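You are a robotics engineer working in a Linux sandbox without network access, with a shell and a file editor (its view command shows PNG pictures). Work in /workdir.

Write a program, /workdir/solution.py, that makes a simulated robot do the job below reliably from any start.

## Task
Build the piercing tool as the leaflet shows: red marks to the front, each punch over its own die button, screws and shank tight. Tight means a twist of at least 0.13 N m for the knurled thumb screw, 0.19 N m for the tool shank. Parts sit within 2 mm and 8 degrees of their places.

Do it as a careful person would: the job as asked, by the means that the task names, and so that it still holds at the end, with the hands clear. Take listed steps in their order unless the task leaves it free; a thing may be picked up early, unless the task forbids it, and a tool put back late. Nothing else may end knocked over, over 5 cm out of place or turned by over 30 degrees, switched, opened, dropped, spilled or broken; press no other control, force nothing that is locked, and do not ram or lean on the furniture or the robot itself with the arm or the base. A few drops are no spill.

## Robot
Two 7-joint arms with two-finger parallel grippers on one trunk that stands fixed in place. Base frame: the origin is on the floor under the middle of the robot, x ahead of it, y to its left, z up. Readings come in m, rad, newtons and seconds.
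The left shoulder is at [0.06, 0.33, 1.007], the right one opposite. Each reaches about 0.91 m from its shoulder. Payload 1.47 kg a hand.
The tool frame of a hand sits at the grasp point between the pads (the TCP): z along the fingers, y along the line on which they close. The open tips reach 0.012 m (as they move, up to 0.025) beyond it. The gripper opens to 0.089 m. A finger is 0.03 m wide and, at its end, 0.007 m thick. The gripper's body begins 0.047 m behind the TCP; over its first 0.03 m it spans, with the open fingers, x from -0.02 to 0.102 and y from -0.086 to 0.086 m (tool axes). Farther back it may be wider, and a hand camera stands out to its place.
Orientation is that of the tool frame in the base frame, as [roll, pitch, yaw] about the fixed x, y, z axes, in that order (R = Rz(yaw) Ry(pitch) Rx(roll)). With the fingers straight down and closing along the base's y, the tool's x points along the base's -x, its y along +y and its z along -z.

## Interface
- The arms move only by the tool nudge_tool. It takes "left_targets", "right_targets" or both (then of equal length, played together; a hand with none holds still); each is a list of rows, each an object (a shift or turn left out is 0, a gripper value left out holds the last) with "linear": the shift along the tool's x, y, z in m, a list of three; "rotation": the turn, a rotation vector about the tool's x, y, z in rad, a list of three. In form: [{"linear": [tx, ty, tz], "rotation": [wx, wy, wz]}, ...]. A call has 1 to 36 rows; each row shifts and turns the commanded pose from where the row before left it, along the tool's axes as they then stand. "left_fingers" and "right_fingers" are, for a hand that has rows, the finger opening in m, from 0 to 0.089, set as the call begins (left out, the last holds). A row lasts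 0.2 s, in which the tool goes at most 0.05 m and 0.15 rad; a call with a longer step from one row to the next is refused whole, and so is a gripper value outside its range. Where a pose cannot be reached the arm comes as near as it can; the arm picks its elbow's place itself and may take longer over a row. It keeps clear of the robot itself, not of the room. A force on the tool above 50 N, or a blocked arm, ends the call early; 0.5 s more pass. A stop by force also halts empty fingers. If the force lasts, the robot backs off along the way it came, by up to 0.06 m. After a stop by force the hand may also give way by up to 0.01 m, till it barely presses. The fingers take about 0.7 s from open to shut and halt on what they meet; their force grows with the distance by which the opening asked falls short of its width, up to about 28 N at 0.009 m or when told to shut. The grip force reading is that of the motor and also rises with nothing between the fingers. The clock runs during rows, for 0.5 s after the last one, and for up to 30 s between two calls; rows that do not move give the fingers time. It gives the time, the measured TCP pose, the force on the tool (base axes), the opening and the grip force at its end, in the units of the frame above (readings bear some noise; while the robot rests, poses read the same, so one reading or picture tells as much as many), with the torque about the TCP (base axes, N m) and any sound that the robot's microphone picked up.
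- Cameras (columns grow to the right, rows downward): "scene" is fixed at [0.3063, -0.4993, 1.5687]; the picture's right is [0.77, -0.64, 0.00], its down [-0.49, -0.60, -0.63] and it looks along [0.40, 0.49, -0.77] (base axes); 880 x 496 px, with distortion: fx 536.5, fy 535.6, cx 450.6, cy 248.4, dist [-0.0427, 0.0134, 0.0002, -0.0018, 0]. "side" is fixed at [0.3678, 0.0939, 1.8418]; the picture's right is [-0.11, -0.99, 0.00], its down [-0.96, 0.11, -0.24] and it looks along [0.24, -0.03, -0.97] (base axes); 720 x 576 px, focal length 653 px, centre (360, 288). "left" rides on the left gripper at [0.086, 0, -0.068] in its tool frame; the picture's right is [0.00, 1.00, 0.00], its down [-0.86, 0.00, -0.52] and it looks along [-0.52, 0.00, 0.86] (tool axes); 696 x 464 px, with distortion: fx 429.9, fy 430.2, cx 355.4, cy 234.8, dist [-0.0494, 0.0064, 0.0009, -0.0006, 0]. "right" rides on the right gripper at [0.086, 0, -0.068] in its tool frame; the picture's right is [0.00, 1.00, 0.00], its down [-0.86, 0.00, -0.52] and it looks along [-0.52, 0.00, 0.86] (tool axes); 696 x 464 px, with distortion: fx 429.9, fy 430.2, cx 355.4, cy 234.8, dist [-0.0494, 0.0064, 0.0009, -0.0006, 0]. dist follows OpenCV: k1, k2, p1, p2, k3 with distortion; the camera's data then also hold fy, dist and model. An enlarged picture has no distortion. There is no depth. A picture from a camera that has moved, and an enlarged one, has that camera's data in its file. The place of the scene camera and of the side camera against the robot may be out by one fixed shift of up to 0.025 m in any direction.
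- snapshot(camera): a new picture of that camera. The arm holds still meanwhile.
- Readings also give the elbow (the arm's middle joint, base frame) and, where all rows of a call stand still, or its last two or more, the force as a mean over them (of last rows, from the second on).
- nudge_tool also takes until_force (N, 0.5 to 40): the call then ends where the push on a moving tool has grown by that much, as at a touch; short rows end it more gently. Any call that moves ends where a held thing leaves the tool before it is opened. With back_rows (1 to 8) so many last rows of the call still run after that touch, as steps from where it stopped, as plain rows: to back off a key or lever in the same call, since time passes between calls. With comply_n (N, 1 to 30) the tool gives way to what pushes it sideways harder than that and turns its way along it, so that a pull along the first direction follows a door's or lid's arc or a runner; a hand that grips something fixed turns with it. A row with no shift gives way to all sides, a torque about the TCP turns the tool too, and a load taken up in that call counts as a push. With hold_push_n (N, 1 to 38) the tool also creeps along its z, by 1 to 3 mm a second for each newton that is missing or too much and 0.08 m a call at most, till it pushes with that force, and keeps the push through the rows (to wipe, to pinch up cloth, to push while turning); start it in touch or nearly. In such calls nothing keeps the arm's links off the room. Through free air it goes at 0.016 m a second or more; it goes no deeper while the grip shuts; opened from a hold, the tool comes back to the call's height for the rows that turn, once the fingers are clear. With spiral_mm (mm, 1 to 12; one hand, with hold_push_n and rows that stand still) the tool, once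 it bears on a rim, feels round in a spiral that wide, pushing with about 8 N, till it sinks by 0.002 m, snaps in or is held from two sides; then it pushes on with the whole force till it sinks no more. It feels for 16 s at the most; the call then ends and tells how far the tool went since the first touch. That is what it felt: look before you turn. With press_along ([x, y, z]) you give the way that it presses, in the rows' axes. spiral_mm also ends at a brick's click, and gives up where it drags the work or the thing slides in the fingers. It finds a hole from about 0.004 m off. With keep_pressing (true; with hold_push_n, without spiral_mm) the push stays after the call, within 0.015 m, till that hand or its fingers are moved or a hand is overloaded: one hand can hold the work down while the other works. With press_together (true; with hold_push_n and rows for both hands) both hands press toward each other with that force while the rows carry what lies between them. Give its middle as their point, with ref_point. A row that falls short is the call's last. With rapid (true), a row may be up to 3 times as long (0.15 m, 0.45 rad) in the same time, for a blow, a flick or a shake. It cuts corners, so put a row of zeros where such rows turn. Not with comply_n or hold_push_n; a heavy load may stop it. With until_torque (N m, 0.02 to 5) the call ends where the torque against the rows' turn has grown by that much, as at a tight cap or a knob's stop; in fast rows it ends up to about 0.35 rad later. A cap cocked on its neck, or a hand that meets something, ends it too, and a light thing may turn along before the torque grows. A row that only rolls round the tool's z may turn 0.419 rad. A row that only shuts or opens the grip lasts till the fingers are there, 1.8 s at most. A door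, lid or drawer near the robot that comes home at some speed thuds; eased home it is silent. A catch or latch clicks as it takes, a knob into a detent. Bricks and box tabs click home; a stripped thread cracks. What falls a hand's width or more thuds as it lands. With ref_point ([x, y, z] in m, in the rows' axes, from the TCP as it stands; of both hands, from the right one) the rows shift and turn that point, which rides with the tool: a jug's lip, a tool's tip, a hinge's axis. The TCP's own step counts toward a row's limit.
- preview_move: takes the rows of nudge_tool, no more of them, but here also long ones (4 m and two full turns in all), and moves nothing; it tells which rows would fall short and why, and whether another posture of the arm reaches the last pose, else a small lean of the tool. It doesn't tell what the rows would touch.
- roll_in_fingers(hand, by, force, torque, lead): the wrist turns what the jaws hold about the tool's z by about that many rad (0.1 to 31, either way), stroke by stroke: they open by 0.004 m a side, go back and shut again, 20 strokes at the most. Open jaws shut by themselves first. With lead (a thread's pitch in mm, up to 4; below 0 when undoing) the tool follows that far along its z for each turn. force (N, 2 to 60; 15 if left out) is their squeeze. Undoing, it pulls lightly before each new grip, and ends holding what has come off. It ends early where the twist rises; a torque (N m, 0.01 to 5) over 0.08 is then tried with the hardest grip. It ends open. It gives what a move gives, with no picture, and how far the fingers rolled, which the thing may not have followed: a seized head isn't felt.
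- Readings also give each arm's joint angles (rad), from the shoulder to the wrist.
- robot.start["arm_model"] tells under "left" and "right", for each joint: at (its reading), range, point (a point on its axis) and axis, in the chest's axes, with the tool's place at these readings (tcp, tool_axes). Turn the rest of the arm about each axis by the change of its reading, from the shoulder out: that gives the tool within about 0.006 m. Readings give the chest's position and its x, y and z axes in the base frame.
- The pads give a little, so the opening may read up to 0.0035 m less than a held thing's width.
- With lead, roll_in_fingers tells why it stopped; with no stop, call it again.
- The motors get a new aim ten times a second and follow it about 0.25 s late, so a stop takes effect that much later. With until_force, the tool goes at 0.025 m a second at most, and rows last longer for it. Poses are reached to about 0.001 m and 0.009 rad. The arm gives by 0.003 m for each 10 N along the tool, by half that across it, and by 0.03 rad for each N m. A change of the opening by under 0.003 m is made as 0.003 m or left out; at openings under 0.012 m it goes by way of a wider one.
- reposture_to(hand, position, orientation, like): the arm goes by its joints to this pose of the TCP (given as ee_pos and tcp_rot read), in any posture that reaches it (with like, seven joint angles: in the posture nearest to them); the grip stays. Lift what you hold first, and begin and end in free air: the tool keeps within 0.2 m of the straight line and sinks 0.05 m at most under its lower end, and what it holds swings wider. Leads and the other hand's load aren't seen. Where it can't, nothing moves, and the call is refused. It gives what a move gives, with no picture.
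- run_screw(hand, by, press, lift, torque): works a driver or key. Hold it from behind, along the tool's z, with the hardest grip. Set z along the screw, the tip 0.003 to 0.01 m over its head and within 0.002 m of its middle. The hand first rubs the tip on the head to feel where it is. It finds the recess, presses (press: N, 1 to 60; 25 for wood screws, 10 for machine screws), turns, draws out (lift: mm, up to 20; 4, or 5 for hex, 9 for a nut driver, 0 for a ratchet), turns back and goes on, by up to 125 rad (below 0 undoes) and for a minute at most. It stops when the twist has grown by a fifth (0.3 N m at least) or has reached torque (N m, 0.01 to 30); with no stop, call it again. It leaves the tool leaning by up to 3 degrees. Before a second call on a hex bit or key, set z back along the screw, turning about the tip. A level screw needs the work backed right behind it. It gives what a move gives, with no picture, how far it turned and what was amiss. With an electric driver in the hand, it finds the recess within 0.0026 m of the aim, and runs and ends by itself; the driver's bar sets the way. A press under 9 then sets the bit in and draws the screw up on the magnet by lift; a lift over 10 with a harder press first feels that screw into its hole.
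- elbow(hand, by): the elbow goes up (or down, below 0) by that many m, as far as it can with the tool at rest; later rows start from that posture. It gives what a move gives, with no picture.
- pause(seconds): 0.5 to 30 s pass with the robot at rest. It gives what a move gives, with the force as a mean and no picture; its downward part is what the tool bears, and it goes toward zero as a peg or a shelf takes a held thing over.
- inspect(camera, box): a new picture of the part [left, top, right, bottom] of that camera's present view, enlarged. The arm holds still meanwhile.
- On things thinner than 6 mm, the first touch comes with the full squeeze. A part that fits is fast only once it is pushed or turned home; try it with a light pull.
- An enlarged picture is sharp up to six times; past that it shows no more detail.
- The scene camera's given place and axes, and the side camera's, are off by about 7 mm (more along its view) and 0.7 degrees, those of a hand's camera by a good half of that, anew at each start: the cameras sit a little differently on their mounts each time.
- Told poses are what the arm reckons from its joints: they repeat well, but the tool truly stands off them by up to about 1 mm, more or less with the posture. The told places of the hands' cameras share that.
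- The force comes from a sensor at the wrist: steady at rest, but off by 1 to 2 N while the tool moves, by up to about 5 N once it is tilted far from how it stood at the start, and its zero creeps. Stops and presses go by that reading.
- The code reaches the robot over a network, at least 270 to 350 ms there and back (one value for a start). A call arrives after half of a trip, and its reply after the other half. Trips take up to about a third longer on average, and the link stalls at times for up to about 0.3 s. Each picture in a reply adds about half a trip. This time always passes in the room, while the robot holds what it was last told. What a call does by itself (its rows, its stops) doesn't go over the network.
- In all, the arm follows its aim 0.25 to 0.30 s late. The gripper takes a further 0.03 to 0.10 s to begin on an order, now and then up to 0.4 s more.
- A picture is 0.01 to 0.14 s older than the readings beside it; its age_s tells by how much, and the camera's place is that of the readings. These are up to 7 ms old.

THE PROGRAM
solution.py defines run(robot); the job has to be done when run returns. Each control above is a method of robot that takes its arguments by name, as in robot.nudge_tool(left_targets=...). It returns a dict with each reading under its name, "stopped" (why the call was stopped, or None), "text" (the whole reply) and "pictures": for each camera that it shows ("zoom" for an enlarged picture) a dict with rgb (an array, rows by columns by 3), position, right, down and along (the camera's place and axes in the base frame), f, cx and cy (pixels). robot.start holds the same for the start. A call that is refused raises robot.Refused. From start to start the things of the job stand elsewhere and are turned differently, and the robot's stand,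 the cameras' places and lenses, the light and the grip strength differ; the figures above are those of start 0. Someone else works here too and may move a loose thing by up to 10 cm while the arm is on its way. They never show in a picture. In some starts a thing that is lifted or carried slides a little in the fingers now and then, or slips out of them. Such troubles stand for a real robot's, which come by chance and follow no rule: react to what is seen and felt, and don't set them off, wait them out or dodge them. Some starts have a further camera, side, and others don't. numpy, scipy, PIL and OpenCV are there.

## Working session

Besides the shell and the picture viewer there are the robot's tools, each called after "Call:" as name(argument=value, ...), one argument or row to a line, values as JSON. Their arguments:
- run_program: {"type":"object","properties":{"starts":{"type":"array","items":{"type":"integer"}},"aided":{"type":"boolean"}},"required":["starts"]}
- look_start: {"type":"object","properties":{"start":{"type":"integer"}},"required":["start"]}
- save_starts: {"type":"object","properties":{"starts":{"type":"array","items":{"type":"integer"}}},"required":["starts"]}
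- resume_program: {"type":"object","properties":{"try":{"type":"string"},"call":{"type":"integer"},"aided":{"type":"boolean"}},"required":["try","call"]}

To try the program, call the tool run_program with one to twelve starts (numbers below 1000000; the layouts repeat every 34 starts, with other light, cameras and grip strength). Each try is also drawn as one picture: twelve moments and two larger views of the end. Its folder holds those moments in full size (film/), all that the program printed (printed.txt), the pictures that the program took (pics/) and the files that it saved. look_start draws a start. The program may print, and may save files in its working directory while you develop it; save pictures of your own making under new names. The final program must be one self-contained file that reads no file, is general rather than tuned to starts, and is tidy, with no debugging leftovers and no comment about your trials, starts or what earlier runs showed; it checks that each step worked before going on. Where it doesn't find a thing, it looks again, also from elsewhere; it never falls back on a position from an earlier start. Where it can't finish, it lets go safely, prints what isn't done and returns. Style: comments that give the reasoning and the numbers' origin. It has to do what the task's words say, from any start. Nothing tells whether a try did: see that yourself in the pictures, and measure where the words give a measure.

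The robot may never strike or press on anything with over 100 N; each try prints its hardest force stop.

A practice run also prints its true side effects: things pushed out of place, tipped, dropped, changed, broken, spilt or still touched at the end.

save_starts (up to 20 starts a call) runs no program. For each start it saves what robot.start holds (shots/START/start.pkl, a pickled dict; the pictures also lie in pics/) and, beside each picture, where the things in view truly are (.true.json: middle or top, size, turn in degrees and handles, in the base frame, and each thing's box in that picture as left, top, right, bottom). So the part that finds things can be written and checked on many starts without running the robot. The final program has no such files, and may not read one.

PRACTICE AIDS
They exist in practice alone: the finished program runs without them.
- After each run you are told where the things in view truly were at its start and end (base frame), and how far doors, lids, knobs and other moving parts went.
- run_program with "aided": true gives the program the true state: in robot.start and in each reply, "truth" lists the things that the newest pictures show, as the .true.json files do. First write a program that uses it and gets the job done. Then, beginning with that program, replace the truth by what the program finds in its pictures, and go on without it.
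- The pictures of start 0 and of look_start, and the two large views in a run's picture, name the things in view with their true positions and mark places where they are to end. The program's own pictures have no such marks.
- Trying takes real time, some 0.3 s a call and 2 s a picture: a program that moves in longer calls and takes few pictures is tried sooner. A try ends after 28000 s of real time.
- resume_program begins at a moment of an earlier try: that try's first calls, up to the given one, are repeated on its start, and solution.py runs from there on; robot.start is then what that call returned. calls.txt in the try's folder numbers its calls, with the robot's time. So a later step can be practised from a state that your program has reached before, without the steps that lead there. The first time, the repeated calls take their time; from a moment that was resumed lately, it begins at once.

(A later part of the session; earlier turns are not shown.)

```bash
cd /workdir && ls && ls dev src && wc -l src/* && cat dev/final.sh dev/build.sh dev/dryall.sh
```

```text
dev
pics
runs
shots
solution.py
src
start0
v
dev:
addlay.py
brief.sh
btn.pkl
build.sh
common.py
dry.py
dryall.sh
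e1.py
e10.py
e11.py
e12.py
e13.py
e14.py
e15.py
e16.py
e17.py
e2.py
e20.py
e21.py
e22.py
e23.py
e24.py
e25.py
e26.py
e3.py
e4.py
e5.py
e6.py
e7.py
e8.py
e9.py
ed.py
falls.py
final.sh
final_061.py
final_063.py
h.py
k1.py
kin0.py
layouts.pkl
lib0.py
lint.py
m1.py
m10.py
m11.py
m12.py
m13.py
m14.py
m15.py
m16.py
m17.py
m18.py
m19.py
m2.py
m20.py
m21.py
m22.py
m23.py
m24.py
m25.py
m26.py
m27.py
m28.py
m29.py
m3.py
m30.py
m31.py
m32.py
m33.py
m34.py
m35.py
m36.py
m37.py
m38.py
m39.py
m4.py
m40.py
m41.py
m42.py
m43.py
m44.py
m45.py
m46.py
m47.py
m48.py
m49.py
m5.py
m50.py
m6.py
m60.py
m61.py
m62.py
m63.py
m64.py
m65.py
m66.py
m67.py
m68.py
m69.py
m7.py
m70.py
m71.py
m72.py
m73.py
m74.py
m8.py
m80.py
m81.py
m82.py
m83.py
m84.py
m85.py
m86.py
m87.py
m88.py
m89.py
m9.py
m90.py
m91.py
m92.py
m93.py
m94.py
mont.py
p.py
src_027
src_030
src_040
src_041
src_042
src_044
src_046
src_048
src_050
src_051
src_056
src_057
src_058
src_060
src_061
src_063
src_066
st.py
state.sh
sum.sh
true35.pkl
true41.pkl

src:
a_geometry.py
b_parts.py
c_vision.py
d_arm.py
e_grips.py
f_scene.py
g_plans.py
h_job.py
   237 src/a_geometry.py
   219 src/b_parts.py
   313 src/c_vision.py
   308 src/d_arm.py
   157 src/e_grips.py
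   233 src/f_scene.py
   424 src/g_plans.py
   679 src/h_job.py
  2570 total
#!/bin/bash
# the clean build: the sources without their log lines
cd /workdir; cat src/[a-z]_*.py | grep -vE "^ *(for view in views: )?note\(" > solution.py; python3 -m py_compile solution.py && rm -rf __pycache__; md5sum solution.py; date
#!/bin/bash
# usage: build.sh [extra files]; concatenates the sources into solution.py
cd /workdir; cat src/[a-z]_*.py "$@" > solution.py; python3 -m py_compile solution.py && rm -rf __pycache__; date
#!/bin/bash
# usage: dryall.sh [options]; dry runs on all seen layouts, two at a time
cd /workdir; export OMP_NUM_THREADS=1 OPENBLAS_NUM_THREADS=1; N=$(ls shots | sort -n)
python3 dev/dry.py $(echo "$N" | awk '$1%2==0') "$@" > /tmp/dryA.txt 2>&1 &
python3 dev/dry.py $(echo "$N" | awk '$1%2==1') "$@" > /tmp/dryB.txt 2>&1; wait
cat /tmp/dryA.txt /tmp/dryB.txt | grep -v "^[a-z ]*: " | grep -v "^$" | sed 's/{.*}//' | uniq -c | cut -c4-150
```

```bash
cd /workdir && cat src/a_geometry.py src/d_arm.py
```

```text
"""Build the piercing tool as the leaflet shows it.

Both hand cameras map the table and are calibrated on the tool's base. Things are found
by fitting the edges of their known shapes to the pictures. Then, part by part in the
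leaflet's order, the program
  - chooses an arm and a grip that has room at both ends, with a push or a new grip on
    the way if there is none,
  - measures the part in the hand and its place in one picture, and lowers it by feel,
  - checks that it sits right, squares it up if it has play, and tightens it if it has a thread.
A part that has been moved, has slipped or has fallen is looked for and taken up anew.

Lengths are in m and angles in rad, unless mm or degrees are named.
"""
from collections import namedtuple
from contextlib import suppress
from copy import copy
from itertools import islice, product

import cv2
import numpy as np
from scipy import fft, ndimage
from scipy.optimize import least_squares
from scipy.spatial.transform import Rotation

MM = 0.001
DEG = np.pi / 180
EX, EY, EZ = np.eye(3)


class Trouble(Exception):
    """A step did not work out as planned."""


# ---------------------------------------------------------------- geometry
# A pose is a 4 x 4 matrix; stacks of poses have leading axes.

def turn(vector):
    return Rotation.from_rotvec(vector).as_matrix()


def turn_vector(matrix):
    return Rotation.from_matrix(matrix).as_rotvec()


def pose(place=(0, 0, 0), axes=np.eye(3)):
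    place, axes = np.asarray(place, float), np.asarray(axes, float)
    result = np.zeros(np.broadcast_shapes(place.shape[:-1], axes.shape[:-2]) + (4, 4))
    result[..., :3, :3], result[..., :3, 3], result[..., 3, 3] = axes, place, 1
    return result


def at_mm(x=0, y=0, z=0, yaw=0):
    return pose(np.array([x, y, z]) * MM, turn(EZ * yaw))


def inverse(frame):
    axes = np.swapaxes(frame[..., :3, :3], -1, -2)
    return pose(-(axes @ frame[..., :3, 3:])[..., 0], axes)


def carry(frame, points):
    """Points given in a frame, in the coordinates that the frame is given in."""
    return np.asarray(points) @ frame[:3, :3].T + frame[:3, 3]


def shifted(frame, shift):
    result = frame.copy()
    result[..., :3, 3] += shift
    return result


def turned_about(frame, point, vector):
    axes = turn(vector)
    return pose(point - axes @ point, axes) @ frame


def unit(vectors):
    return vectors / (np.linalg.norm(vectors, axis=-1, keepdims=True) + 1e-12)


def wrap(angle, period=2 * np.pi):
    return (angle + period / 2) % period - period / 2


def yaw_of(frame):
    return np.arctan2(frame[..., 1, 0], frame[..., 0, 0])


def tilt_of(frame):
    return np.arccos(np.clip(frame[..., 2, 2], -1, 1))


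def on_floor(frame, height):
    """The level pose under a frame, at that height."""
    return pose([*frame[:2, 3], height], turn(yaw_of(frame) * EZ))


def changed(frame, change):
    """A pose shifted along and turned about its own axes by six numbers."""
    return frame @ pose(change[:3], turn(change[3:]))


def difference(one, other):
    """The six numbers that change one pose into the other."""
    step = inverse(one) @ other
    return np.r_[step[:3, 3], turn_vector(step[:3, :3])]


def spread_in(frame, doubt):
    """Doubts along and about the axes that a frame is given in, as a covariance in its own."""
    back = inverse(frame)
    axes = back[:3, :3]
    adjoint = np.block([[axes, np.cross(back[:3, 3], axes.T).T], [np.zeros((3, 3)), axes]])
    return adjoint @ np.diag(np.square(doubt)) @ adjoint.T


def spread_about(frame, point, doubt):
    """The same for doubts about a point of the frame's own."""
    return spread_in(shifted(frame, -carry(frame, point)), doubt)


def apart(one, other):
    """Distance and angle between two poses."""
    return np.linalg.norm(difference(one, other).reshape(2, 3), axis=1)


def leaning(azimuth, lean):
    """Tool axes with the fingers down, leaning toward azimuth, the camera on that side."""
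    azimuth, lean = np.broadcast_arrays(azimuth, lean)
    out = np.stack([np.cos(azimuth), np.sin(azimuth), 0 * azimuth], -1)
    cos, sin = np.cos(lean)[..., None], np.sin(lean)[..., None]
    x, z = cos * out + sin * EZ, sin * out - cos * EZ
    return np.stack([x, np.cross(z, x), z], -1)


class Solid:
    """A box, or a cylinder about its z, for clearances and lines of sight."""

    def __init__(self, frame, half, round_=False):
        self.frame, self.half, self.round = frame, np.asarray(half, float), round_

    def moved(self, frame):
        return Solid(frame @ self.frame, self.half, self.round)

    def distance(self, points):
        local = np.abs((points - self.frame[:3, 3]) @ self.frame[:3, :3])
        if self.round:
            local = np.stack([np.hypot(local[..., 0], local[..., 1]), local[..., 2]], -1)
        over = local - (self.half[1:] if self.round else self.half)
        return np.linalg.norm(np.maximum(over, 0), axis=-1) + np.minimum(over.max(-1), 0)

    def cut(self, starts, rays, grow=0.0):
        """At what share of their length rays enter and leave the solid, grown by that much."""
        start = (starts - self.frame[:3, 3]) @ self.frame[:3, :3]
        ray = rays @ self.frame[:3, :3] + 1e-9
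        half = self.half + grow
        one, other = (-half - start) / ray, (half - start) / ray
        enter, leave = np.minimum(one, other).max(-1), np.maximum(one, other).min(-1)
        if self.round:
            start, ray = start[..., :2], ray[..., :2]
            square = (ray ** 2).sum(-1)
            middle = -(ray * start).sum(-1) / square
            spread = middle ** 2 - ((start ** 2).sum(-1) - half[0] ** 2) / square
            spread = np.where(spread > 0, np.sqrt(np.abs(spread)), -np.inf)
            enter, leave = np.maximum(enter, middle - spread), np.minimum(leave, middle + spread)
        return enter, leave

    def hides(self, eye, points, grow):
        enter, leave = self.cut(eye, points - eye, grow)
        return np.maximum(enter, 0) < np.minimum(leave, 1)

    def surface(self, spacing):
        """Points all over the solid's surface."""
        least = 3 if self.round else 2
        lines = [np.linspace(-h, h, max(least, int(np.ceil(2 * h / spacing)) + 1)) for h in self.half]
        grid = np.stack(np.meshgrid(*lines, indexing='ij'), -1).reshape(-1, 3)
        grid = grid[(np.abs(grid) > self.half - 1e-9).any(1)]
        if self.round:
            flat = grid[:, :2]
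            flat *= (np.abs(flat).max(1) / (np.linalg.norm(flat, axis=1) + 1e-12))[:, None]
        return carry(self.frame, grid)


def box(x, y, z):
    """A box between pairs of limits in mm."""
    limits = np.array([x, y, z], float) * MM
    return Solid(pose(limits.mean(1)), np.abs(limits[:, 1] - limits[:, 0]) / 2)


def post(diameter, z, x=0, y=0):
    """An upright cylinder; measures in mm."""
    half = np.array([diameter, diameter, z[1] - z[0]]) * MM / 2
    return Solid(at_mm(x, y, (z[0] + z[1]) / 2), half, True)


class Relief:
    """The height of all that stands on the table, on a grid of 1 mm.

    What lies above the relief can be reached, and left again, straight from above.
    """
    CORNER, SIZE = np.array([0.25, -0.75]), np.array([900, 1500])

    def __init__(self, solids, floor):
        heights = np.full(self.SIZE, floor, np.float32)
        for solid in solids:
            middle = solid.frame[:2, 3] - self.CORNER
            extent = np.abs(solid.frame[:2, :3]) @ solid.half
            low, high = np.clip(np.array([middle - extent, middle + extent]) / MM + [[0], [2]],
                                0, self.SIZE).astype(int)
            cells = np.moveaxis(np.mgrid[low[0]:high[0], low[1]:high[1]], 0, -1)
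            enter, leave = solid.cut(np.insert(cells * MM + self.CORNER, 2, 0, -1), EZ)
            patch = heights[low[0]:high[0], low[1]:high[1]]
            np.maximum(patch, np.where(enter < leave, leave, floor), out=patch)
        self.widened = {0: heights}

    def ground(self, x, y):
        """The height at these places of what is broad enough to bear a small part."""
        broad = cv2.morphologyEx(self.widened[0], cv2.MORPH_OPEN, np.ones((21, 21)))
        cells = [((value - start) / MM).astype(np.float32) for value, start in zip((x, y), self.CORNER)]
        return cv2.remap(broad, cells[1], cells[0], cv2.INTER_NEAREST, borderMode=cv2.BORDER_REPLICATE)

    def rise(self, frames, points, clearance):
        """How far each frame must rise for its points to clear all within so many mm sideways."""
        if clearance not in self.widened:
            # A square and a diamond together widen by a regular octagon.
            square = round(0.41 * clearance)
            heights = cv2.dilate(self.widened[0], np.ones((2 * square + 1,) * 2))
            self.widened[clearance] = cv2.dilate(
                heights, cv2.getStructuringElement(cv2.MORPH_CROSS, (3, 3)), iterations=clearance - square)
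        grid = (shifted(frames, -np.r_[self.CORNER, 0]).reshape(-1, 4, 4)[:, :3] / MM).astype(np.float32)
        points = np.insert(points, 3, 1, 1).T.astype(np.float32)
        result = np.zeros(len(grid))
        for first in range(0, len(grid), 100):
            x, y, z = np.swapaxes(grid[first:first + 100] @ points, 0, 1)
            under = cv2.remap(self.widened[clearance], y, x, cv2.INTER_NEAREST, borderMode=cv2.BORDER_REPLICATE)
            result[first:first + 100] = (under - z * MM).max(1)
        return result.reshape(frames.shape[:-2])


# ---------------------------------------------------------------- the arms
# From robot.start["arm_model"]: stretched, the wrist is 0.649 m from the shoulder;
# it sits 0.247 m behind the TCP and 0.076 m beside the tool's axis.
STRETCH, WRIST_BACK, WRIST_ASIDE = 0.649, 0.2468, 0.076
# The elbow joint reads 0.40 rad when the arm is straight.
STRETCHED_ELBOW = 0.5
# A fence stands along the table's left edge, this far left of the base. Elbow and wrist
# bulge 0.1 m from their joints.
FENCE, BULGE = 0.52, 0.11
# Balls (x, y, z, radius) round the wrist's knuckle, the camera, and the open fingers and their links.
OUTLINE = np.array([(0, 0, -240, 70), (86, 0, -85, 35), (0, 60, -60, 40), (0, -60, -60, 40),
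                    (0, 45, 10, 25), (0, -45, 10, 25)]) * MM
# A row at full pace, within the limits of 0.05 m and 0.15 rad even on a slope.
STEP, SWING = 36 * MM, 0.13
# The arm makes a small step as 1 mm or 0.009 rad or not at all, so it ends up to two
# thirds of that off its aim.
DEAD_BAND = np.repeat([0.65 * MM, 0.006], 3)


def eased(rows):
    """Shares of a way, row by row; a gentle start and end keep what is held from sliding."""
    speeds = np.ones(int(np.ceil(rows - 1e-6)))
    if rows > 1:
        speeds = np.r_[0.35, 0.7, speeds[2:], 0.7, 0.35]
    return np.cumsum(speeds) / max(speeds.sum(), 1)


def split_spin(axes):
    """Tool axes as a turn about the vertical and the lean that is left over."""
    way = np.cross(-EZ, axes[:, 2])
    lean = unit(way) * np.arctan2(np.linalg.norm(way), -axes[2, 2])
    spin = yaw_of(turn(-lean) @ axes)
    return spin, turn(-spin * EZ) @ lean


class Arm:
    """One arm with its gripper and hand camera."""

    def __init__(self, robot, name):
        self.robot, self.name = robot, name
        start = robot.start
        model, chest = start['arm_model'][name], pose(start['chest position'], np.transpose(start['chest axes']))
        self.pivots, self.pivot_axes = carry(chest, model['point']), model['axis'] @ chest[:3, :3].T
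        self.model_tool = chest @ pose(model['tcp'], np.transpose(model['tool_axes']))
        self.model_joints, self.ranges = np.array(model['at']), np.transpose(model['range'])
        self.shoulder = self.pivots[0]
        self.side = np.sign(self.shoulder[1])
        # bias: from the readings to the poses that come with pictures. shift: from those to the
        # places that both arms go by. load: the width of what is held.
        self.bias, self.shift, self.load = np.zeros(6), np.zeros(3), None
        self.read(start)
        self.aim, self.parked = self.tool, False
        # How far off their known poses this arm has last seen things, by name: it errs by about 1 mm.
        self.offsets = {}
        # The poses at which it has set out to take the present part, or to which it has found no way.
        self.tried = []
        self.park = pose([0.42, self.shoulder[1], 1.04], leaning(0., 15 * DEG))
        # The y of the fence; till the base is found, it may be right beside the robot.
        self.fence = abs(self.shoulder[1]) + BULGE + 20 * MM
        picture = start['pictures'][name]
        self.size = np.array(picture['rgb'].shape[1::-1])
        self.told_mount = inverse(self.tool) @ self.told_camera(picture)
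        self.mount, self.lacks = self.told_mount.copy(), []
        self.wide_view = View(picture, self.tool, self.mount, self.gap)

    def read(self, reply):
        def value(key):
            return np.array(reply[f'{self.name}_{key}'])
        axes = Rotation.from_euler('xyz', value('tcp_rot')).as_matrix()
        self.tool = changed(pose(value('ee_pos') + self.shift, axes), self.bias)
        self.gap, self.joints = float(value('finger_gap')), value('joint angles')
        self.force, self.stopped = value('wrist_force'), reply['stopped']

    # ---- looking

    @staticmethod
    def told_camera(picture):
        axes = np.stack([picture['right'], picture['down'], picture['along']], 1)
        return pose(picture['position'], Rotation.from_matrix(axes).as_matrix())

    def look(self, points=None, margin=8 * MM):
        """A picture, enlarged to these points if any are given."""
        frame = None
        if points is not None:
            self.wide_view.tool = self.tool
            pixels = self.wide_view.project(points)
            near = np.linalg.norm(points - self.wide_view.camera[:3, 3], axis=1).min()
            half = np.ptp(pixels, axis=0) / 2 + margin / near * self.wide_view.focal
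            share = max((2 * half / self.size).max(), 1 / 6)
            if share < 0.9:
                half = share * self.size / 2
                middle = np.clip((pixels.min(0) + pixels.max(0)) / 2, half, self.size - half)
                frame = [int(v) for v in np.r_[middle - half, middle + half]]
        reply = self.robot.inspect(camera=self.name, box=frame) if frame else self.robot.snapshot(camera=self.name)
        picture = reply['pictures']['zoom' if frame else self.name]
        # The camera's told place is steadier than the reading of the tool, and newer.
        tool = shifted(self.told_camera(picture) @ inverse(self.told_mount), self.shift)
        self.lacks.append(difference(tool, self.tool) - self.bias)
        self.bias += 0.5 * np.clip(difference(self.tool, tool), -DEAD_BAND, DEAD_BAND)
        self.tool = tool
        return View(picture, tool, self.mount, self.gap)

    def trim(self, views):
        """Make the tool poses that come with pictures agree with the readings, in these views too."""
        lack = np.median(self.lacks, axis=0)
        self.told_mount, self.bias = inverse(changed(pose(), lack)) @ self.told_mount, np.zeros(6)
        for view in views:
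            view.tool = changed(view.tool, lack)

    def align(self, shift, views):
        """Shift all poses of this arm from now on, and those of these views."""
        self.shift, self.tool, self.aim = shift, shifted(self.tool, shift), shifted(self.aim, shift)
        for view in views:
            view.tool = shifted(view.tool, shift)

    def viewpoint(self, target, distance, swing=0.0, lean=31 * DEG):
        """The tool pose that aims the camera at target; with a lean of 31 degrees it looks straight down."""
        axes = leaning(self.bearing(target) + swing, lean)
        return pose(target - axes @ (self.mount[:3, 3] + distance * self.mount[:3, 2]), axes)

    # ---- reach

    def bearing(self, place):
        way = np.asarray(place) - self.shoulder
        return np.arctan2(way[..., 1], way[..., 0])

    def wrist(self, tools):
        """About where the wrist is at these tool poses: beside the tool's axis, on the shoulder's side."""
        z = tools[..., :3, 2]
        knuckle = tools[..., :3, 3] - WRIST_BACK * z
        return knuckle + WRIST_ASIDE * unit(np.cross(z, np.cross(self.shoulder - knuckle, z)))

    def spare_reach(self, tools):
        """How much farther the wrist could go than these tool poses need."""
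        return STRETCH - np.linalg.norm(self.wrist(tools) - self.shoulder, axis=-1)

    def fence_room(self, tools):
        """How far the wrist and the hand keep from the fence at these tool poses."""
        hand = tools[..., 1, :3] @ OUTLINE[:, :3].T + tools[..., 1, 3:] + OUTLINE[:, 3]
        return self.fence - np.maximum(hand.max(-1), self.wrist(tools)[..., 1] + BULGE)

    def twist(self, tools):
        """About what the last joint reads at these poses; it ends at 175 degrees."""
        z = tools[..., :3, 2]
        way = tools[..., :3, 3] - WRIST_BACK * z - self.shoulder
        return np.arctan2(-(way * tools[..., :3, 1]).sum(-1), (way * tools[..., :3, 0]).sum(-1))

    def kinematics(self, joints):
        """The tool's pose at these joint angles, how it moves with each of them, and the joints' places."""
        turns = turn(self.pivot_axes * (joints - self.model_joints)[:, None])
        links = pose(self.pivots - (turns @ self.pivots[..., None])[..., 0], turns)
        for number in range(1, 7):
            links[number] = links[number - 1] @ links[number]
        tool = links[6] @ self.model_tool
        axes = (links[:, :3, :3] @ self.pivot_axes[..., None])[..., 0]
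        pivots = (links[:, :3, :3] @ self.pivots[..., None])[..., 0] + links[:, :3, 3]
        return tool, np.hstack([np.cross(axes, tool[:3, 3] - pivots), axes]).T, pivots

    def rehearse(self, poses):
        """The joint angles after these poses and the worst lag behind them; None if they will not do.

        The arm follows a path with the least motion of its joints, and so does this.
        """
        joints, lag = self.joints, 0
        leftmost = max(self.fence - BULGE, self.kinematics(joints)[2][3:5, 1].max() + 5 * MM)
        for goal in list(poses) + [poses[-1]] * 2:
            for share in (0.3, 0.5, 1, 1):
                tool, jacobian, pivots = self.kinematics(joints)
                miss = np.r_[goal[:3, 3] - tool[:3, 3], turn_vector(goal[:3, :3] @ tool[:3, :3].T)]
                joints = joints + share * jacobian.T @ np.linalg.solve(jacobian @ jacobian.T + 1e-3 * np.eye(6), miss)
            lag = max(lag, np.abs(miss).max())
            if lag > 0.05 or joints[3] < STRETCHED_ELBOW or pivots[3:5, 1].max() > leftmost or np.any(
                    (joints < self.ranges[0] + 0.05) | (joints > self.ranges[1] - 0.05)):
                return None
        return (joints, lag) if np.abs(miss).max() < 2 * MM else None

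    # ---- moving

    def between(self, start, goal, sway=0.0, retreat=0.0):
        """The way to goal as a function of its share, and the rows that it takes at full pace.

        The tool turns the way round that keeps off the last joint's end. Midway it is
        tipped sideways by sway and drawn toward the shoulder by retreat.
        """
        (spin0, lean0), (spin1, lean1) = split_spin(start[:3, :3]), split_spin(goal[:3, :3])
        bearing0, bearing1 = self.bearing(start[:3, 3]), self.bearing(goal[:3, 3])
        spin = wrap(spin1 - bearing1) - wrap(spin0 - bearing0) + bearing1 - bearing0
        way, outward = goal[:3, 3] - start[:3, 3], turn(EZ * (bearing0 + bearing1) / 2)[:, 0]

        def poses(shares):
            shares, bulge = shares[:, None], np.sin(np.pi * shares)[:, None]
            axes = turn((spin0 + shares * spin) * EZ) @ turn(lean0 + shares * (lean1 - lean0))
            return pose(start[:3, 3] + shares * way - retreat * bulge * outward,
                        turn(sway * bulge * outward) @ axes @ leaning(0., 0.))
        tenths = poses(np.linspace(0, 1, 11))
        steps = inverse(tenths[:-1]) @ tenths[1:]
        return poses, 10 * max(np.linalg.norm(steps[:, :3, 3], axis=1).max() / STEP,
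                               np.linalg.norm(turn_vector(steps[:, :3, :3]), axis=1).max() / SWING)

    def path(self, start, goal, pace=1.0):
        poses, rows = self.between(start, goal)
        return list(poses(eased(rows / pace)))

    def path_over(self, goal, relief, points, *detour):
        """Up, across and down to goal, no higher than these points of the tool need to clear the relief."""
        poses, rows = self.between(self.aim, goal, *detour)
        shares = np.r_[0, eased(rows)]
        close = np.interp(np.arange(3 * len(shares) - 2) / 3, np.arange(len(shares)), shares)
        checked, path = poses(close), poses(shares)
        least = checked[:, 2, 3] + relief.rise(checked, points, 12) + 12 * MM
        heights = np.maximum(path[:, 2, 3], ndimage.maximum_filter1d(least, 5, mode='nearest')[::3])
        # No dips, and no slope that a row cannot take.
        heights = np.minimum(np.maximum.accumulate(heights), np.maximum.accumulate(heights[::-1])[::-1])
        count = np.arange(len(heights))
        path[:, 2, 3] = (heights - 0.8 * STEP * np.abs(count - count[:, None])).max(1)
        return self.path(self.aim, path[0]) + list(path[1:]) + self.path(path[-1], goal)

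    def route(self, goal, relief, points, sink=0.0):
        """A path over the relief that leaves the arm in a plain posture, fit to sink that far; or None.

        At a lean of about 45 degrees the hand is in line with the forearm. Passing close
        by that spins the wrist, which then lags or ends up flipped, at a cost in reach;
        a sway on the way keeps clear of it or picks the side to pass on.
        """
        best, least = None, np.inf
        for retreat, sway in product((0, 0.06, 0.14), np.array([0, -8, 8, -16, 16, -24, 24, -34, 34]) * DEG):
            if least < 0.6 + 20 * retreat:
                break
            path = self.path_over(goal, relief, points, sway, retreat) + [goal]
            joints, lag = self.rehearse(path + self.path(goal, shifted(goal, -EZ * sink))) or (np.zeros(7), np.inf)
            flipped = max(-joints[5], 0) * abs(joints[4])
            cost = 0.2 * (joints[2] ** 2 + joints[4] ** 2) + flipped + 150 * lag + abs(sway)
            if cost < least:
                best, least = path, cost
        return best

    def follow(self, poses, fingers=None, **options):
        """Run through these poses. Returns why the move ended early, if it did."""
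        if fingers is not None:
            options[self.name + '_fingers'] = float(np.clip(fingers, 0, OPEN))
        for first in range(0, len(poses), 36):
            goals = np.array([self.aim, *poses[first:first + 36]])
            rows = [{'linear': step[:3, 3].tolist(), 'rotation': turn_vector(step[:3, :3]).tolist()}
                    for step in inverse(goals[:-1]) @ goals[1:]]
            self.read(self.robot.nudge_tool(**{self.name + '_targets': rows}, **options))
            # Rows are relative, so the aim is only a belief, which each reading improves.
            lack = 0.6 * difference(self.tool, goals[-1]) * (not self.stopped)
            self.aim = changed(self.tool, np.clip(lack, -DEAD_BAND, DEAD_BAND))
            if self.load and self.gap < self.load - 4 * MM:
                self.load = None
                raise Trouble('it slipped out of the fingers')
            if self.stopped:
                break
        return self.stopped

    def move(self, goal, pace=1.0, **options):
        """Go straight to goal; a last row that stands still lets the arm catch up."""
        return self.follow(self.path(self.aim, goal, pace) + [goal], **options)

    def lift(self, height, **options):
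        return self.move(shifted(self.aim, EZ * height), **options)

    def settle(self, goal, points, within, is_free):
        """Bring these points of the tool over their places at goal, more closely than the dead band.

        Where in the band a longer move ends is a matter of chance, so the tool steps
        aside, where it is free to, and comes back till the readings are right.
        """
        self.move(goal)
        for attempt in range(12):
            miss = np.abs(carry(self.tool, points) - carry(goal, points))
            if np.hypot(*miss[:, :2].T).max() < within * (1 + attempt / 6) and miss[:, 2].mean() < 1.5 * MM:
                break
            aside = shifted(goal, turn(2.4 * attempt * EZ) @ [7 * MM, 0, 5 * MM])
            self.follow(self.path(self.aim, aside if is_free(aside) else goal) + [goal, goal])

    def set_fingers(self, gap):
        return self.follow([self.aim], fingers=gap)

    def reposture(self, goal, like, splits=3):
        """Go to goal by the joints. A way that swings far out or sinks is refused, and is then taken in halves."""
        try:
            self.read(self.robot.reposture_to(
                hand=self.name, position=(goal[:3, 3] - self.shift).tolist(),
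                orientation=Rotation.from_matrix(goal[:3, :3]).as_euler('xyz').tolist(), like=like.tolist()))
            self.aim = self.tool
        except self.robot.Refused:
            if not splits:
                raise
            between = (self.joints + like) / 2
            halfway = self.kinematics(between)[0]
            self.reposture(shifted(halfway, EZ * max(self.park[2, 3] - halfway[2, 3], 0)), between, splits - 1)
            self.reposture(goal, like, splits - 1)

    def straighten(self):
        """Go to the parking pose in the plain posture, with the elbow up."""
        self.parked = False
        self.reposture(self.park, np.array([-0.15, -0.6, 0, 2.4, 0, 1, 0]))
        self.parked = not self.stopped

    def tidy(self):
        """Undo the sideways drift of the elbow, which every move adds to."""
        if self.parked and np.abs(self.joints[[0, 2, 4]]).max() > 0.6:
            self.straighten()
        elif abs(self.joints[2]) > 0.4 and self.joints[1] > 0.3:
            self.read(self.robot.elbow(hand=self.name, by=0.3))
```

```bash
cd /workdir && cat src/b_parts.py src/e_grips.py
```

```text
# ---------------------------------------------------------------- the parts
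# Measures are in mm, taken from enlarged pictures of the parts. In the frame of
# a part x runs to the right and y to the rear as the leaflet shows it; the
# origin is the middle of its underside (of the top face for the base and the tray).

def circle(diameter, x=0, y=0):
    angles = np.linspace(0, 2 * np.pi, 48, endpoint=False)
    return np.stack([np.cos(angles), np.sin(angles)], 1) * diameter / 2 + [x, y]


def chamfered(length, width, chamfer, x=0):
    a, b, c = length / 2, width / 2, chamfer
    half = np.array([[a, c - b], [a, b - c], [a - c, b], [c - a, b]])
    return np.vstack([half, -half]) + [x, 0]


def flatted(diameter, flat, x=0):
    """A circle with a flat at its front, as the die buttons and their seats have."""
    points = circle(diameter, x)
    points[:, 1] = np.maximum(points[:, 1], -flat)
    return points


def profile(kind, play, x=0):
    """The cutting profile of a punch, widened all round by play."""
    corners, radius = {'round': ([[0, 0]], 5), 'oblong': ([[0, 3], [0, -3]], 3),
                       'square': ([[4, 4], [-4, 4], [-4, -4], [4, -4]], 0.5),
                       'triangular': ([[0, 4.3], [-4.2, -3.2], [4.2, -3.2]], 0.8)}[kind]
    points = (np.array(corners)[:, None] + circle(2 * (radius + play))).reshape(-1, 2)
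    return cv2.convexHull(points.astype(np.float32))[:, 0] + np.array([x, 0.0])


def straight_sides(outline):
    """The ends of an outline's straight sides."""
    sides = np.stack([outline, np.roll(outline, 1, 0)], 1)
    return list(sides[np.linalg.norm(sides[:, 0] - sides[:, 1], axis=1) > 4])


def ribbed(diameter, heights, upright):
    """Points and directions of the ribs on a round wall: a knurl's upright ones, or a spring's coils."""
    points = np.vstack([np.insert(circle(diameter)[::2], 2, z, 1) for z in heights]) * MM
    return points, np.tile(EZ, (len(points), 1)) if upright else unit(np.cross(EZ, points))


RED, WARM, GREY, BLUE, BLACK = range(5)


class Shape:
    """What a thing looks like and the room that it takes.

    loops: (outline, height) of level edges, the top one first. walls: (outline, low, high)
    of upright walls, which show their two sides and the near half of their lower edge.
    mark: the middle of the red mark. hue: the colour of its top, and of its walls.
    lines: the ends of short, straight edges on the top, which tell how it is turned.
    grain: ribs, whose direction is known but not their place.
    """

    def __init__(self, solids, loops, walls=(), mark=None, hue=GREY, lines=(), grain=()):
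        self.solids, self.walls, self.hue, self.grain = solids, walls, hue, grain
        self.lines = [np.insert(ends, 2, loops[0][1], 1) * MM for ends in lines]
        self.mark = None if mark is None else (mark + np.outer([-3, 0, 3], EX)) * MM
        points, tangents, index = [], [], []
        for number, (corners, z) in enumerate(list(loops) + [wall[:2] for wall in walls]):
            closed = np.vstack([corners, corners[:1]])
            run = np.r_[0, np.cumsum(np.linalg.norm(np.diff(closed, axis=0), axis=1))]
            # Long outlines are sampled more thinly, so that the holes keep their say.
            count = int(np.clip(run[-1] / 1.5, 24, 130))
            where = (np.arange(count) + 0.5) * run[-1] / count
            on = [np.stack([np.interp(where + ahead, run, closed[:, 0]),
                            np.interp(where + ahead, run, closed[:, 1]), 0 * where + z], 1)
                  for ahead in (0, -0.3, 0.3)]
            points.append(on[0] * MM)
            tangents.append(unit(on[2] - on[1]))
            index.append(np.full(count, number))
        self.points, self.tangents, self.loop = map(np.concatenate, (points, tangents, index))
        self.under = self.loop >= len(loops)
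        self.hull = np.vstack([solid.surface(np.inf) for solid in solids])
        self.skin = np.vstack([solid.surface(8 * MM) for solid in solids])
        self.middle = (self.hull.min(0) + self.hull.max(0)) / 2
        # Points that show its colour: a small part may be seen from any side.
        rim = self.loop == 0
        self.face = (0.3 * self.middle + 0.7 * self.skin if walls else
                     self.points[rim] + 3 * MM * np.cross(EZ, self.tangents[rim]))

    def edges(self, eye):
        """Points, directions and loop numbers of the edges that are turned to the eye."""
        facing = (np.cross(self.tangents, EZ) * (eye - self.points)).sum(1) > 0
        keep = ~self.under | facing | (eye[2] < self.points[:, 2])
        points, tangents, loops = [self.points[keep]], [self.tangents[keep]], [self.loop[keep]]
        for number, (corners, low, high) in enumerate(self.walls):
            sight = (corners - eye[:2] / MM) @ [1, 1j]
            angles = np.angle(sight / sight.mean())
            if np.ptp(angles) < 2:
                heights = np.arange(low + 0.7, high, 1.4)
                for corner in corners[[angles.argmin(), angles.argmax()]]:
                    points.append((np.r_[corner, 0] + heights[:, None] * EZ) * MM)
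                    tangents.append(np.tile(EZ, (len(heights), 1)))
                    loops.append(np.full(len(heights), -1 - number))
        return np.vstack(points), np.vstack(tangents), np.concatenate(loops)


STATIONS = {'round': -43, 'square': -20, 'oblong': 20, 'triangular': 43}
DOWEL_HOLES = [(-31, -19), (49, 19)]
SCREW_HOLES = [(-31, 19), (31, -19)]
PILLARS = [-78, 78]
PILLAR_HEIGHT = 100
BASE_HEIGHT = 22
TRAY_HEIGHT = 24


def plate(length, width, height, chamfer, holes, marked=True, solids=(), loops=(), hue=GREY):
    faces = [(outline, height) for outline in [chamfered(length, width, chamfer)] + holes]
    body = box((-length / 2, length / 2), (-width / 2, width / 2), (0, height))
    return Shape([body, *solids], faces + list(loops),
                 mark=(-47, 2.5 - width / 2, height) if marked else None, hue=hue)


def fixing_holes(dowel=8.7, screw=7):
    return [circle(dowel, *at) for at in DOWEL_HOLES] + [circle(screw, *at) for at in SCREW_HOLES]


def stand(length, width, rail_x, rail_length):
    """A board with two rails, on which plates wait."""
    rails = [box((x - 4, x + 4), (-rail_length / 2, rail_length / 2), (6, 18)) for x in (-rail_x, rail_x)]
    return Shape([box((-length / 2, length / 2), (-width / 2, width / 2), (0, 6))] + rails,
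                 [(chamfered(length, width, 4), 6)]
                 + [(chamfered(8, rail_length, 0.1, x), 18) for x in (-rail_x, rail_x)], hue=WARM)


BASE = Shape(
    [box((-100, 100), (-50, 50), (-BASE_HEIGHT, 0)), box((-122, 122), (-12, 12), (-BASE_HEIGHT, -6))]
    + [post(14, (0, PILLAR_HEIGHT), x) for x in PILLARS],
    [(outline, 0) for outline in [chamfered(200, 100, 8)] + fixing_holes(8.2, 6.7) + [circle(14, x) for x in PILLARS]]
    + [(circle(10.2, x), PILLAR_HEIGHT) for x in PILLARS], mark=(-47, -47.5, 0))
PACKING = plate(116, 56, 6, 2, fixing_holes(8.8, 7.1) + [circle(13.5, x) for x in STATIONS.values()])
DIE = plate(116, 56, 13, 2, fixing_holes() + [flatted(18.7, 7.3, x) for x in STATIONS.values()])
STRIPPER = plate(116, 56, 12, 2, fixing_holes() + [profile(k, 0.75, x) for k, x in STATIONS.items()],
                 hue=WARM)
HOLDER = plate(190, 46, 12, 6,
               [circle(14.5, x) for x in PILLARS] + [profile(k, 0.3, x) for k, x in STATIONS.items()],
               solids=[post(10, (12, 34))], loops=[(circle(9), 34)])
BACKING = plate(190, 36, 8, 6, [circle(15.3, x) for x in PILLARS] + [circle(11.4)], marked=False)
RACK = stand(116, 336, 39, 326)
STAND = stand(120, 60, 41, 46)

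DOWEL = Shape([post(8, (2, 45)), post(6, (0, 47))], [(circle(6), 47), (circle(8), 45), (circle(6), 0)],
              [(circle(8), 2, 45)])
SCREW = Shape([post(19.3, (36, 52)), post(6, (0, 36))], [(circle(19.3), 52)],
              [(circle(19.3), 36, 52), (circle(6), 1.5, 36)], hue=BLACK)
# The top coil shows its outline at the middle of the wire, which stands 2.5 mm higher.
SPRING = Shape([post(25.6, (0, 53.5)), post(1, (53.5, 56), -10), post(1, (53.5, 56), 10)],
               [(circle(25.6), 53.5), (circle(16), 53.5)], [(circle(25.6), 2.5, 53.5)],
               hue=WARM, grain=[ribbed(25.6, range(5, 55, 5), False)])
# Its lower end is knurled and has the threaded hole.
SHANK = Shape([post(25, (0, 38.5)), post(21, (38.5, 42))], [(circle(21), 42), (circle(10), 0)],
              [(circle(25), 0, 11), (circle(25), 11, 38.5)], grain=[ribbed(25, range(2, 11, 2), True)])
COLOURS = dict(zip(STATIONS, (GREY, WARM, BLUE, BLACK)))
# A button's lower end is stepped.
BUTTONS = {kind: Shape([post(17.4, (1.5, 13), y=0.3), post(14, (0, 13))],
                       [(flatted(17.8, 6.9), 13), (profile(kind, 0.5), 13),
                        (flatted(16.2, 6.1), 0), (profile(kind, 0.7), 0)], [(flatted(18, 7), 1.5, 13)],
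                       hue=hue, lines=[[(-4.8, -6.9), (4.8, -6.9)]] + straight_sides(profile(kind, 0.6)))
           for kind, hue in COLOURS.items()}
PUNCHES = {kind: Shape([post(15.9, (44, 51.2)), post(6, (0, 44)), post(14.4, (51.2, 52))],
                       [(circle(14.4), 52), (circle(15.9), 51.2)],
                       [(circle(15.9), 44, 51.2), (profile(kind, 0), 1.5, 44)], hue=hue)
           for kind, hue in COLOURS.items()}

# Where the small parts wait on the tray; the long ones stand 18 mm deep in holes.
COLUMNS = [-75, -25, 25, 75]
TRAY_PLACES = {
    **{f'{kind} die button': (x, -110, 0) for kind, x in zip(STATIONS, COLUMNS)},
    **{f'{kind} punch': (x, -50, -18) for kind, x in zip(STATIONS, COLUMNS)},
    'left dowel pin': (-75, 5, -18), 'right dowel pin': (-25, 5, -18),
    'left thumb screw': (25, 5, -18), 'right thumb screw': (75, 5, -18),
    'left die spring': (-75, 65, 0), 'right die spring': (-17, 65, 0), 'tool shank': (40, 65, 0)}
TRAY = Shape([box((-100, 100), (-140, 140), (-TRAY_HEIGHT, 0))], [(chamfered(200, 280, 4), 0)])
# The leaflet is known by its foot; it leans back by 29 degrees.
LEAFLET = Shape([box((-225, 225), (0, 100), (0, 310)).moved(pose(axes=turn(-29 * DEG * EX)))],
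                [(np.array([[-213, 0], [213, 0]]), 0)])
LEAFLET.face = np.linspace([-0.213, 0.008, 0], [0.213, 0.008, 0], 40)


# ---------------------------------------------------------------- the hand
OPEN = 0.089


def tip_reach(gap):
    """How far the fingertips are beyond the TCP: they swing on links of 55 mm."""
    return (np.sqrt(55 ** 2 - (gap / MM / 2 - 9) ** 2) - 30) * MM


def finger_solids(gap):
    """The fingers and their links in the tool's frame, as the other hand's camera shows them."""
    inner, tip = gap / MM / 2, tip_reach(gap) / MM
    elbow = 59 + 0.38 * (gap / MM - 18) - inner
    pieces = [(15.2, (-0.2, 3), (-42, 0.3)), (16.3, (2, 7), (-42, -1)), (10, (7, 14), (-42, -4)),
              (9, (14, 20), (-45, -22)), (15, (2, 18), (-65, -37)), (8, (14, 32), (-68, -45)),
              (8, (30, elbow), (-90, -55))]
    return [box((-x, x), side * np.add(y, inner), np.add(z, tip)) for x, y, z in pieces for side in (-1, 1)]


# The two edges of each open pad that the hand camera sees against the room, in a
# frame between the pads with y toward the tips.
PADS = Shape([box((-15, 15), (-19, 19), (z, 1.06 * z)) for z in (-44.45, 44.45)],
             [(np.array(edge), z) for z in (-44.45, 44.45) for edge in ([[-15, 2], [-15, 16]], [[-12, 19], [12, 19]])])
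PADS_ON_TOOL = pose(EZ * (tip_reach(OPEN) - 19 * MM), turn(EX * np.pi / 2))
# The gripper's body, its plug, the camera and the wrist, whose knuckle may stand to any side.
HAND_BODY = [box((-23, 31), (-53, 53), (-75, -44)), box((-38, 38), (-53, 53), (-150, -75)),
             box((-59, -30), (-19, 19), (-118, -76)), box((68, 106), (-15, 15), (-110, -60)),
             post(100, (-200, -150)), post(240, (-295, -200))]
BODY_POINTS = np.vstack([solid.surface(22 * MM if solid.round else 11 * MM) for solid in HAND_BODY])


def hand_points(*gaps):
    """Points all over the hand, closer together than the thinnest obstacle, with the fingers at each gap."""
    return np.vstack([BODY_POINTS] + [solid.surface(7 * MM) for gap in gaps for solid in finger_solids(gap)])


# ---------------------------------------------------------------- grips
AZIMUTHS = np.arange(0, 360, 10) * DEG
ROUND = len(AZIMUTHS)
# tool: the hand's pose in the part's frame. costs: for that pose turned about the part's z to each azimuth.
Grip = namedtuple('Grip', 'tool width costs')
ANY_WAY = np.ones(ROUND, bool)
# With the pads on a plate's long sides; on a button's round side, or one of them flat on its flat.
ACROSS = np.abs(wrap(AZIMUTHS, np.pi)) < DEG
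OFF_THE_FLAT = ACROSS | (np.abs(wrap(AZIMUTHS, np.pi)) > 45 * DEG)


def grips(width, top, depths, suits=ANY_WAY, leans=range(0, 55, 5), offsets=(0,), frame=pose(), most=15):
    """Ways to hold a part, with measures in mm and degrees.

    The base stands at the very end of an upright hand's reach, so the hand leans about
    the line on which the fingers close; a corner of the pads is then their lowest point.
    depths: of that corner below the top. suits: the azimuths that do. offsets: along x.
    most: how far in from that corner the part may be held.
    """
    result = []
    for lean, depth, offset in product(np.multiply(leans, DEG), depths, offsets):
        # The place on the pad's tip edge that has the middle of the contact over it.
        inward = min(max(depth / (3 * abs(np.sin(lean)) + 1e-6), 4), most)
        edge = np.array([np.copysign(15 - inward, -lean) * MM, 0, tip_reach(width * MM)])
        place, axes = np.array([offset, 0, top - depth + inward * abs(np.sin(lean))]) * MM, leaning(0., lean)
        # Deep, upright grips near the middle hold best; leaning back, the camera sees little of the place.
        cost = (0.4 * (lean / (30 * DEG)) ** 2 + 3 * (1 - depth / max(depths)) + ((offset - offsets[0]) / 15) ** 2
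                + 1.0 * (lean < 0))
        result.append(Grip(frame @ pose(place - axes @ edge, axes), width * MM, np.where(suits, cost, np.inf)))
    return result


def plate_grips(width, height, depths):
    return grips(width, height, depths, ACROSS, range(-20, 50, 5), sorted(range(-24, 25, 6), key=abs))


def rail_grips():
    """Ways to hold the rack by one of its rails, with the fingertips clear of its board."""
    return [grip for yaw in (90, -90) for grip in grips(8, 18, [8], ACROSS, range(0, 45, 10), (0, -35, 35, -70, 70),
                                                        at_mm(39, yaw=yaw * DEG))]


def side_grips(shape, width, heights, depths):
    """Ways to hold a round part that lies on its side: at these heights along it, that far past its axis.

    To stand it up the hand turns by 90 degrees, from as far back as its camera allows
    to as far forward as its wrist does, or the other way.
    """
    body, result = shape.solids[0], []
    axis = carry(body.frame, np.outer(np.arange(-body.half[2], body.half[2], MM / 2), EZ))
    for way in (-1, 1):
        for grip in grips(width, 0, depths, ANY_WAY, (-40, -35, -30, 0, 25, 50, 55, 60), np.multiply(heights, way),
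                          pose(axes=turn(-way * 90 * DEG * EY))):
            # The pads touch it along a line, which has to be long enough to keep it from swinging.
            x, _, z = carry(inverse(grip.tool), axis).T
            contact = np.sum((np.abs(x) < 15 * MM) & (z < tip_reach(grip.width))) / 2
            if contact > 3:
                result.append(grip._replace(costs=np.full(ROUND, 20 / contact)))
    return result


def end_grips(width):
    """Ways to hold a part that stands on its head, from which the hand can turn far enough to lay it down."""
    return grips(width, 0, [24], ANY_WAY, (-40, -35, -30, 50, 55, 60), (0, -5, 5), pose(axes=turn(np.pi * EX)))


# A punch in its seat is held by one or the other corner of the pads, to keep clear of the holder's stud.
HEAD_GRIPS = (grips(16, 52, (6, 5.3), leans=range(5, 25, 5), most=2)
              + grips(16, 52, [6], leans=(0, 5), offsets=[-26], most=2))


# ---------------------------------------------------------------- the job's parts

class Thing:
    """Something on the table; frame is None till it has been found."""

    def __init__(self, name, shape):
        self.name, self.shape, self.frame = name, shape, None

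    @property
    def solids(self):
        return [] if self.frame is None else [solid.moved(self.frame) for solid in self.shape.solids]

    @property
    def middle(self):
        return carry(self.frame, self.shape.middle)


class Part(Thing):
    """A part of the tool, with measures in mm.

    seat: where on the base it is put. guide: the name of the thing that it is lined up
    with. entry: how far above the seat it first meets something. drop: how far above the
    seat it may be let go, to slide home. turns: in how many ways round it fits.
    thread: how far it is then screwed down, and twist: how tightly (N m).
    play: how far it can turn each way in its seat (rad), if it has to be centred there.
    """

    def __init__(self, name, shape, grips, seat, guide, entry, drop, turns=1, side_grips=(),
                 thread=0, twist=0, play=0):
        super().__init__(name, shape)
        self.grips, self.side_grips, self.turns = grips, list(side_grips), turns
        self.seat, self.guide, self.twist, self.play = at_mm(*seat), guide, twist, play
        self.entry, self.drop, self.thread = entry * MM, drop * MM, thread * MM
        self.is_plate, self.is_punch = name not in TRAY_PLACES, shape in PUNCHES.values()
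        # A pin needs its hole in the tray to stand.
        self.stands = self.is_plate or TRAY_PLACES[name][2] == 0
        self.on_tray, self.fallen, self.seated, self.done = not self.is_plate, False, False, False
        # The tilt at which it lies when fallen: a punch rests on its head's rim and its tip.
        self.lies = 85 if self.is_punch else 90
        # The tilts and rolls that it may come to rest at: on either end, unless these are alike, or
        # on its side. A button may lie any way round; a punch lies on a flat.
        rolls = range(0, 360, 30) if shape.lines else (90, 210, 330) if turns == 1 else [0]
        self.reversible = shape in (DOWEL, SPRING)
        self.rests = [(0, 0)] + [(180, 0)] * (not self.reversible) + [(self.lies, roll) for roll in rolls]
        # Spots where it seemed to be, but the fingers met nothing.
        self.ghosts = []
        # The points that must be over their places when it goes in: its axis, or a plate's ends.
        self.leading = np.outer([-0.4, 0.4], EX) * np.ptp(shape.hull[:, 0]) * self.is_plate

    def grounded(self, axes):
        """Its pose on level ground with these axes."""
        middle, skin = axes @ self.shape.middle, self.shape.skin @ axes.T
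        return pose(-np.r_[middle[:2], skin[:, 2].min()], axes)

    def posture(self, tilt=0, roll=0):
        """The same when it is rolled about its axis and tipped over, in degrees."""
        return self.grounded(turn(tilt * DEG * EY) @ turn(roll * DEG * EZ))


def leaflet_steps():
    """The parts in the order of the leaflet's steps 2 to 12."""
    sides = ('left', 'right')
    return [
        *[Part(f'{side} dowel pin', DOWEL, grips(8, 47, (22, 16)), (*at, -12), 'base', 12, 2, ROUND,
               side_grips(DOWEL, 8, (26, 32, 38), [2.3])) for side, at in zip(sides, DOWEL_HOLES)],
        Part('packing plate', PACKING, plate_grips(56, 6, (10, 7.5, 4.5)), (0, 0, 0), 'base', 35, 6),
        Part('die plate', DIE, plate_grips(56, 13, (14, 11.5, 9)), (0, 0, 6), 'base', 29, 3),
        *[Part(f'{kind} die button', BUTTONS[kind], grips(17, 13, (7, 5.5), OFF_THE_FLAT), (x, 0, 6), 'die plate',
               13, 9, 1, side_grips(BUTTONS[kind], 17, range(-5, 17, 3), (17, 12, 7, 5)))
          for kind, x in STATIONS.items()],
        Part('stripper plate', STRIPPER, plate_grips(56, 12, (11, 8.5)), (0, 0, 19), 'base', 16, 2),
        *[Part(f'{side} thumb screw', SCREW, grips(20, 52, (15, 12, 9)), (*at, 0), 'stripper plate', 31, 10, ROUND,
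               side_grips(SCREW, 20, (42, 46, 50), (8, 5)) + end_grips(6), thread=5, twist=0.13)
          for side, at in zip(sides, SCREW_HOLES)],
        *[Part(f'{side} die spring', SPRING, grips(26, 56, (32, 24)), (x, 0, 0), 'base', PILLAR_HEIGHT, 45, ROUND,
               side_grips(SPRING, 26, (34, 44), (11, 7))) for side, x in zip(sides, PILLARS)],
        Part('punch holder', HOLDER, plate_grips(46, 12, (13, 10)) + grips(10, 34, (20, 16)),
             (0, 0, 56), 'base', 44, 3),
        *[Part(f'{kind} punch', PUNCHES[kind], grips(16, 52, (12, 9, 6.5)), (x, 0, 24), 'punch holder', 44, 20, turns,
               side_grips(PUNCHES[kind], 16, (46, 49, 52), (6, 4.5)) + end_grips(stem), play=play * DEG)
          for (kind, x), turns, stem, play in zip(STATIONS.items(), (ROUND, 4, 2, 1), (10, 9, 6, 9), (0, 0, 10, 0))],
        Part('backing plate', BACKING, plate_grips(36, 8, (12, 9, 6.5)), (0, 0, 76), 'base', 24, 2, 2),
        Part('tool shank', SHANK, grips(25, 42, (30, 22)), (0, 0, 90), 'base', 5, 0, ROUND,
             side_grips(SHANK, 25, (24, 32), (11, 7)) + end_grips(25), thread=6, twist=0.19)]
```

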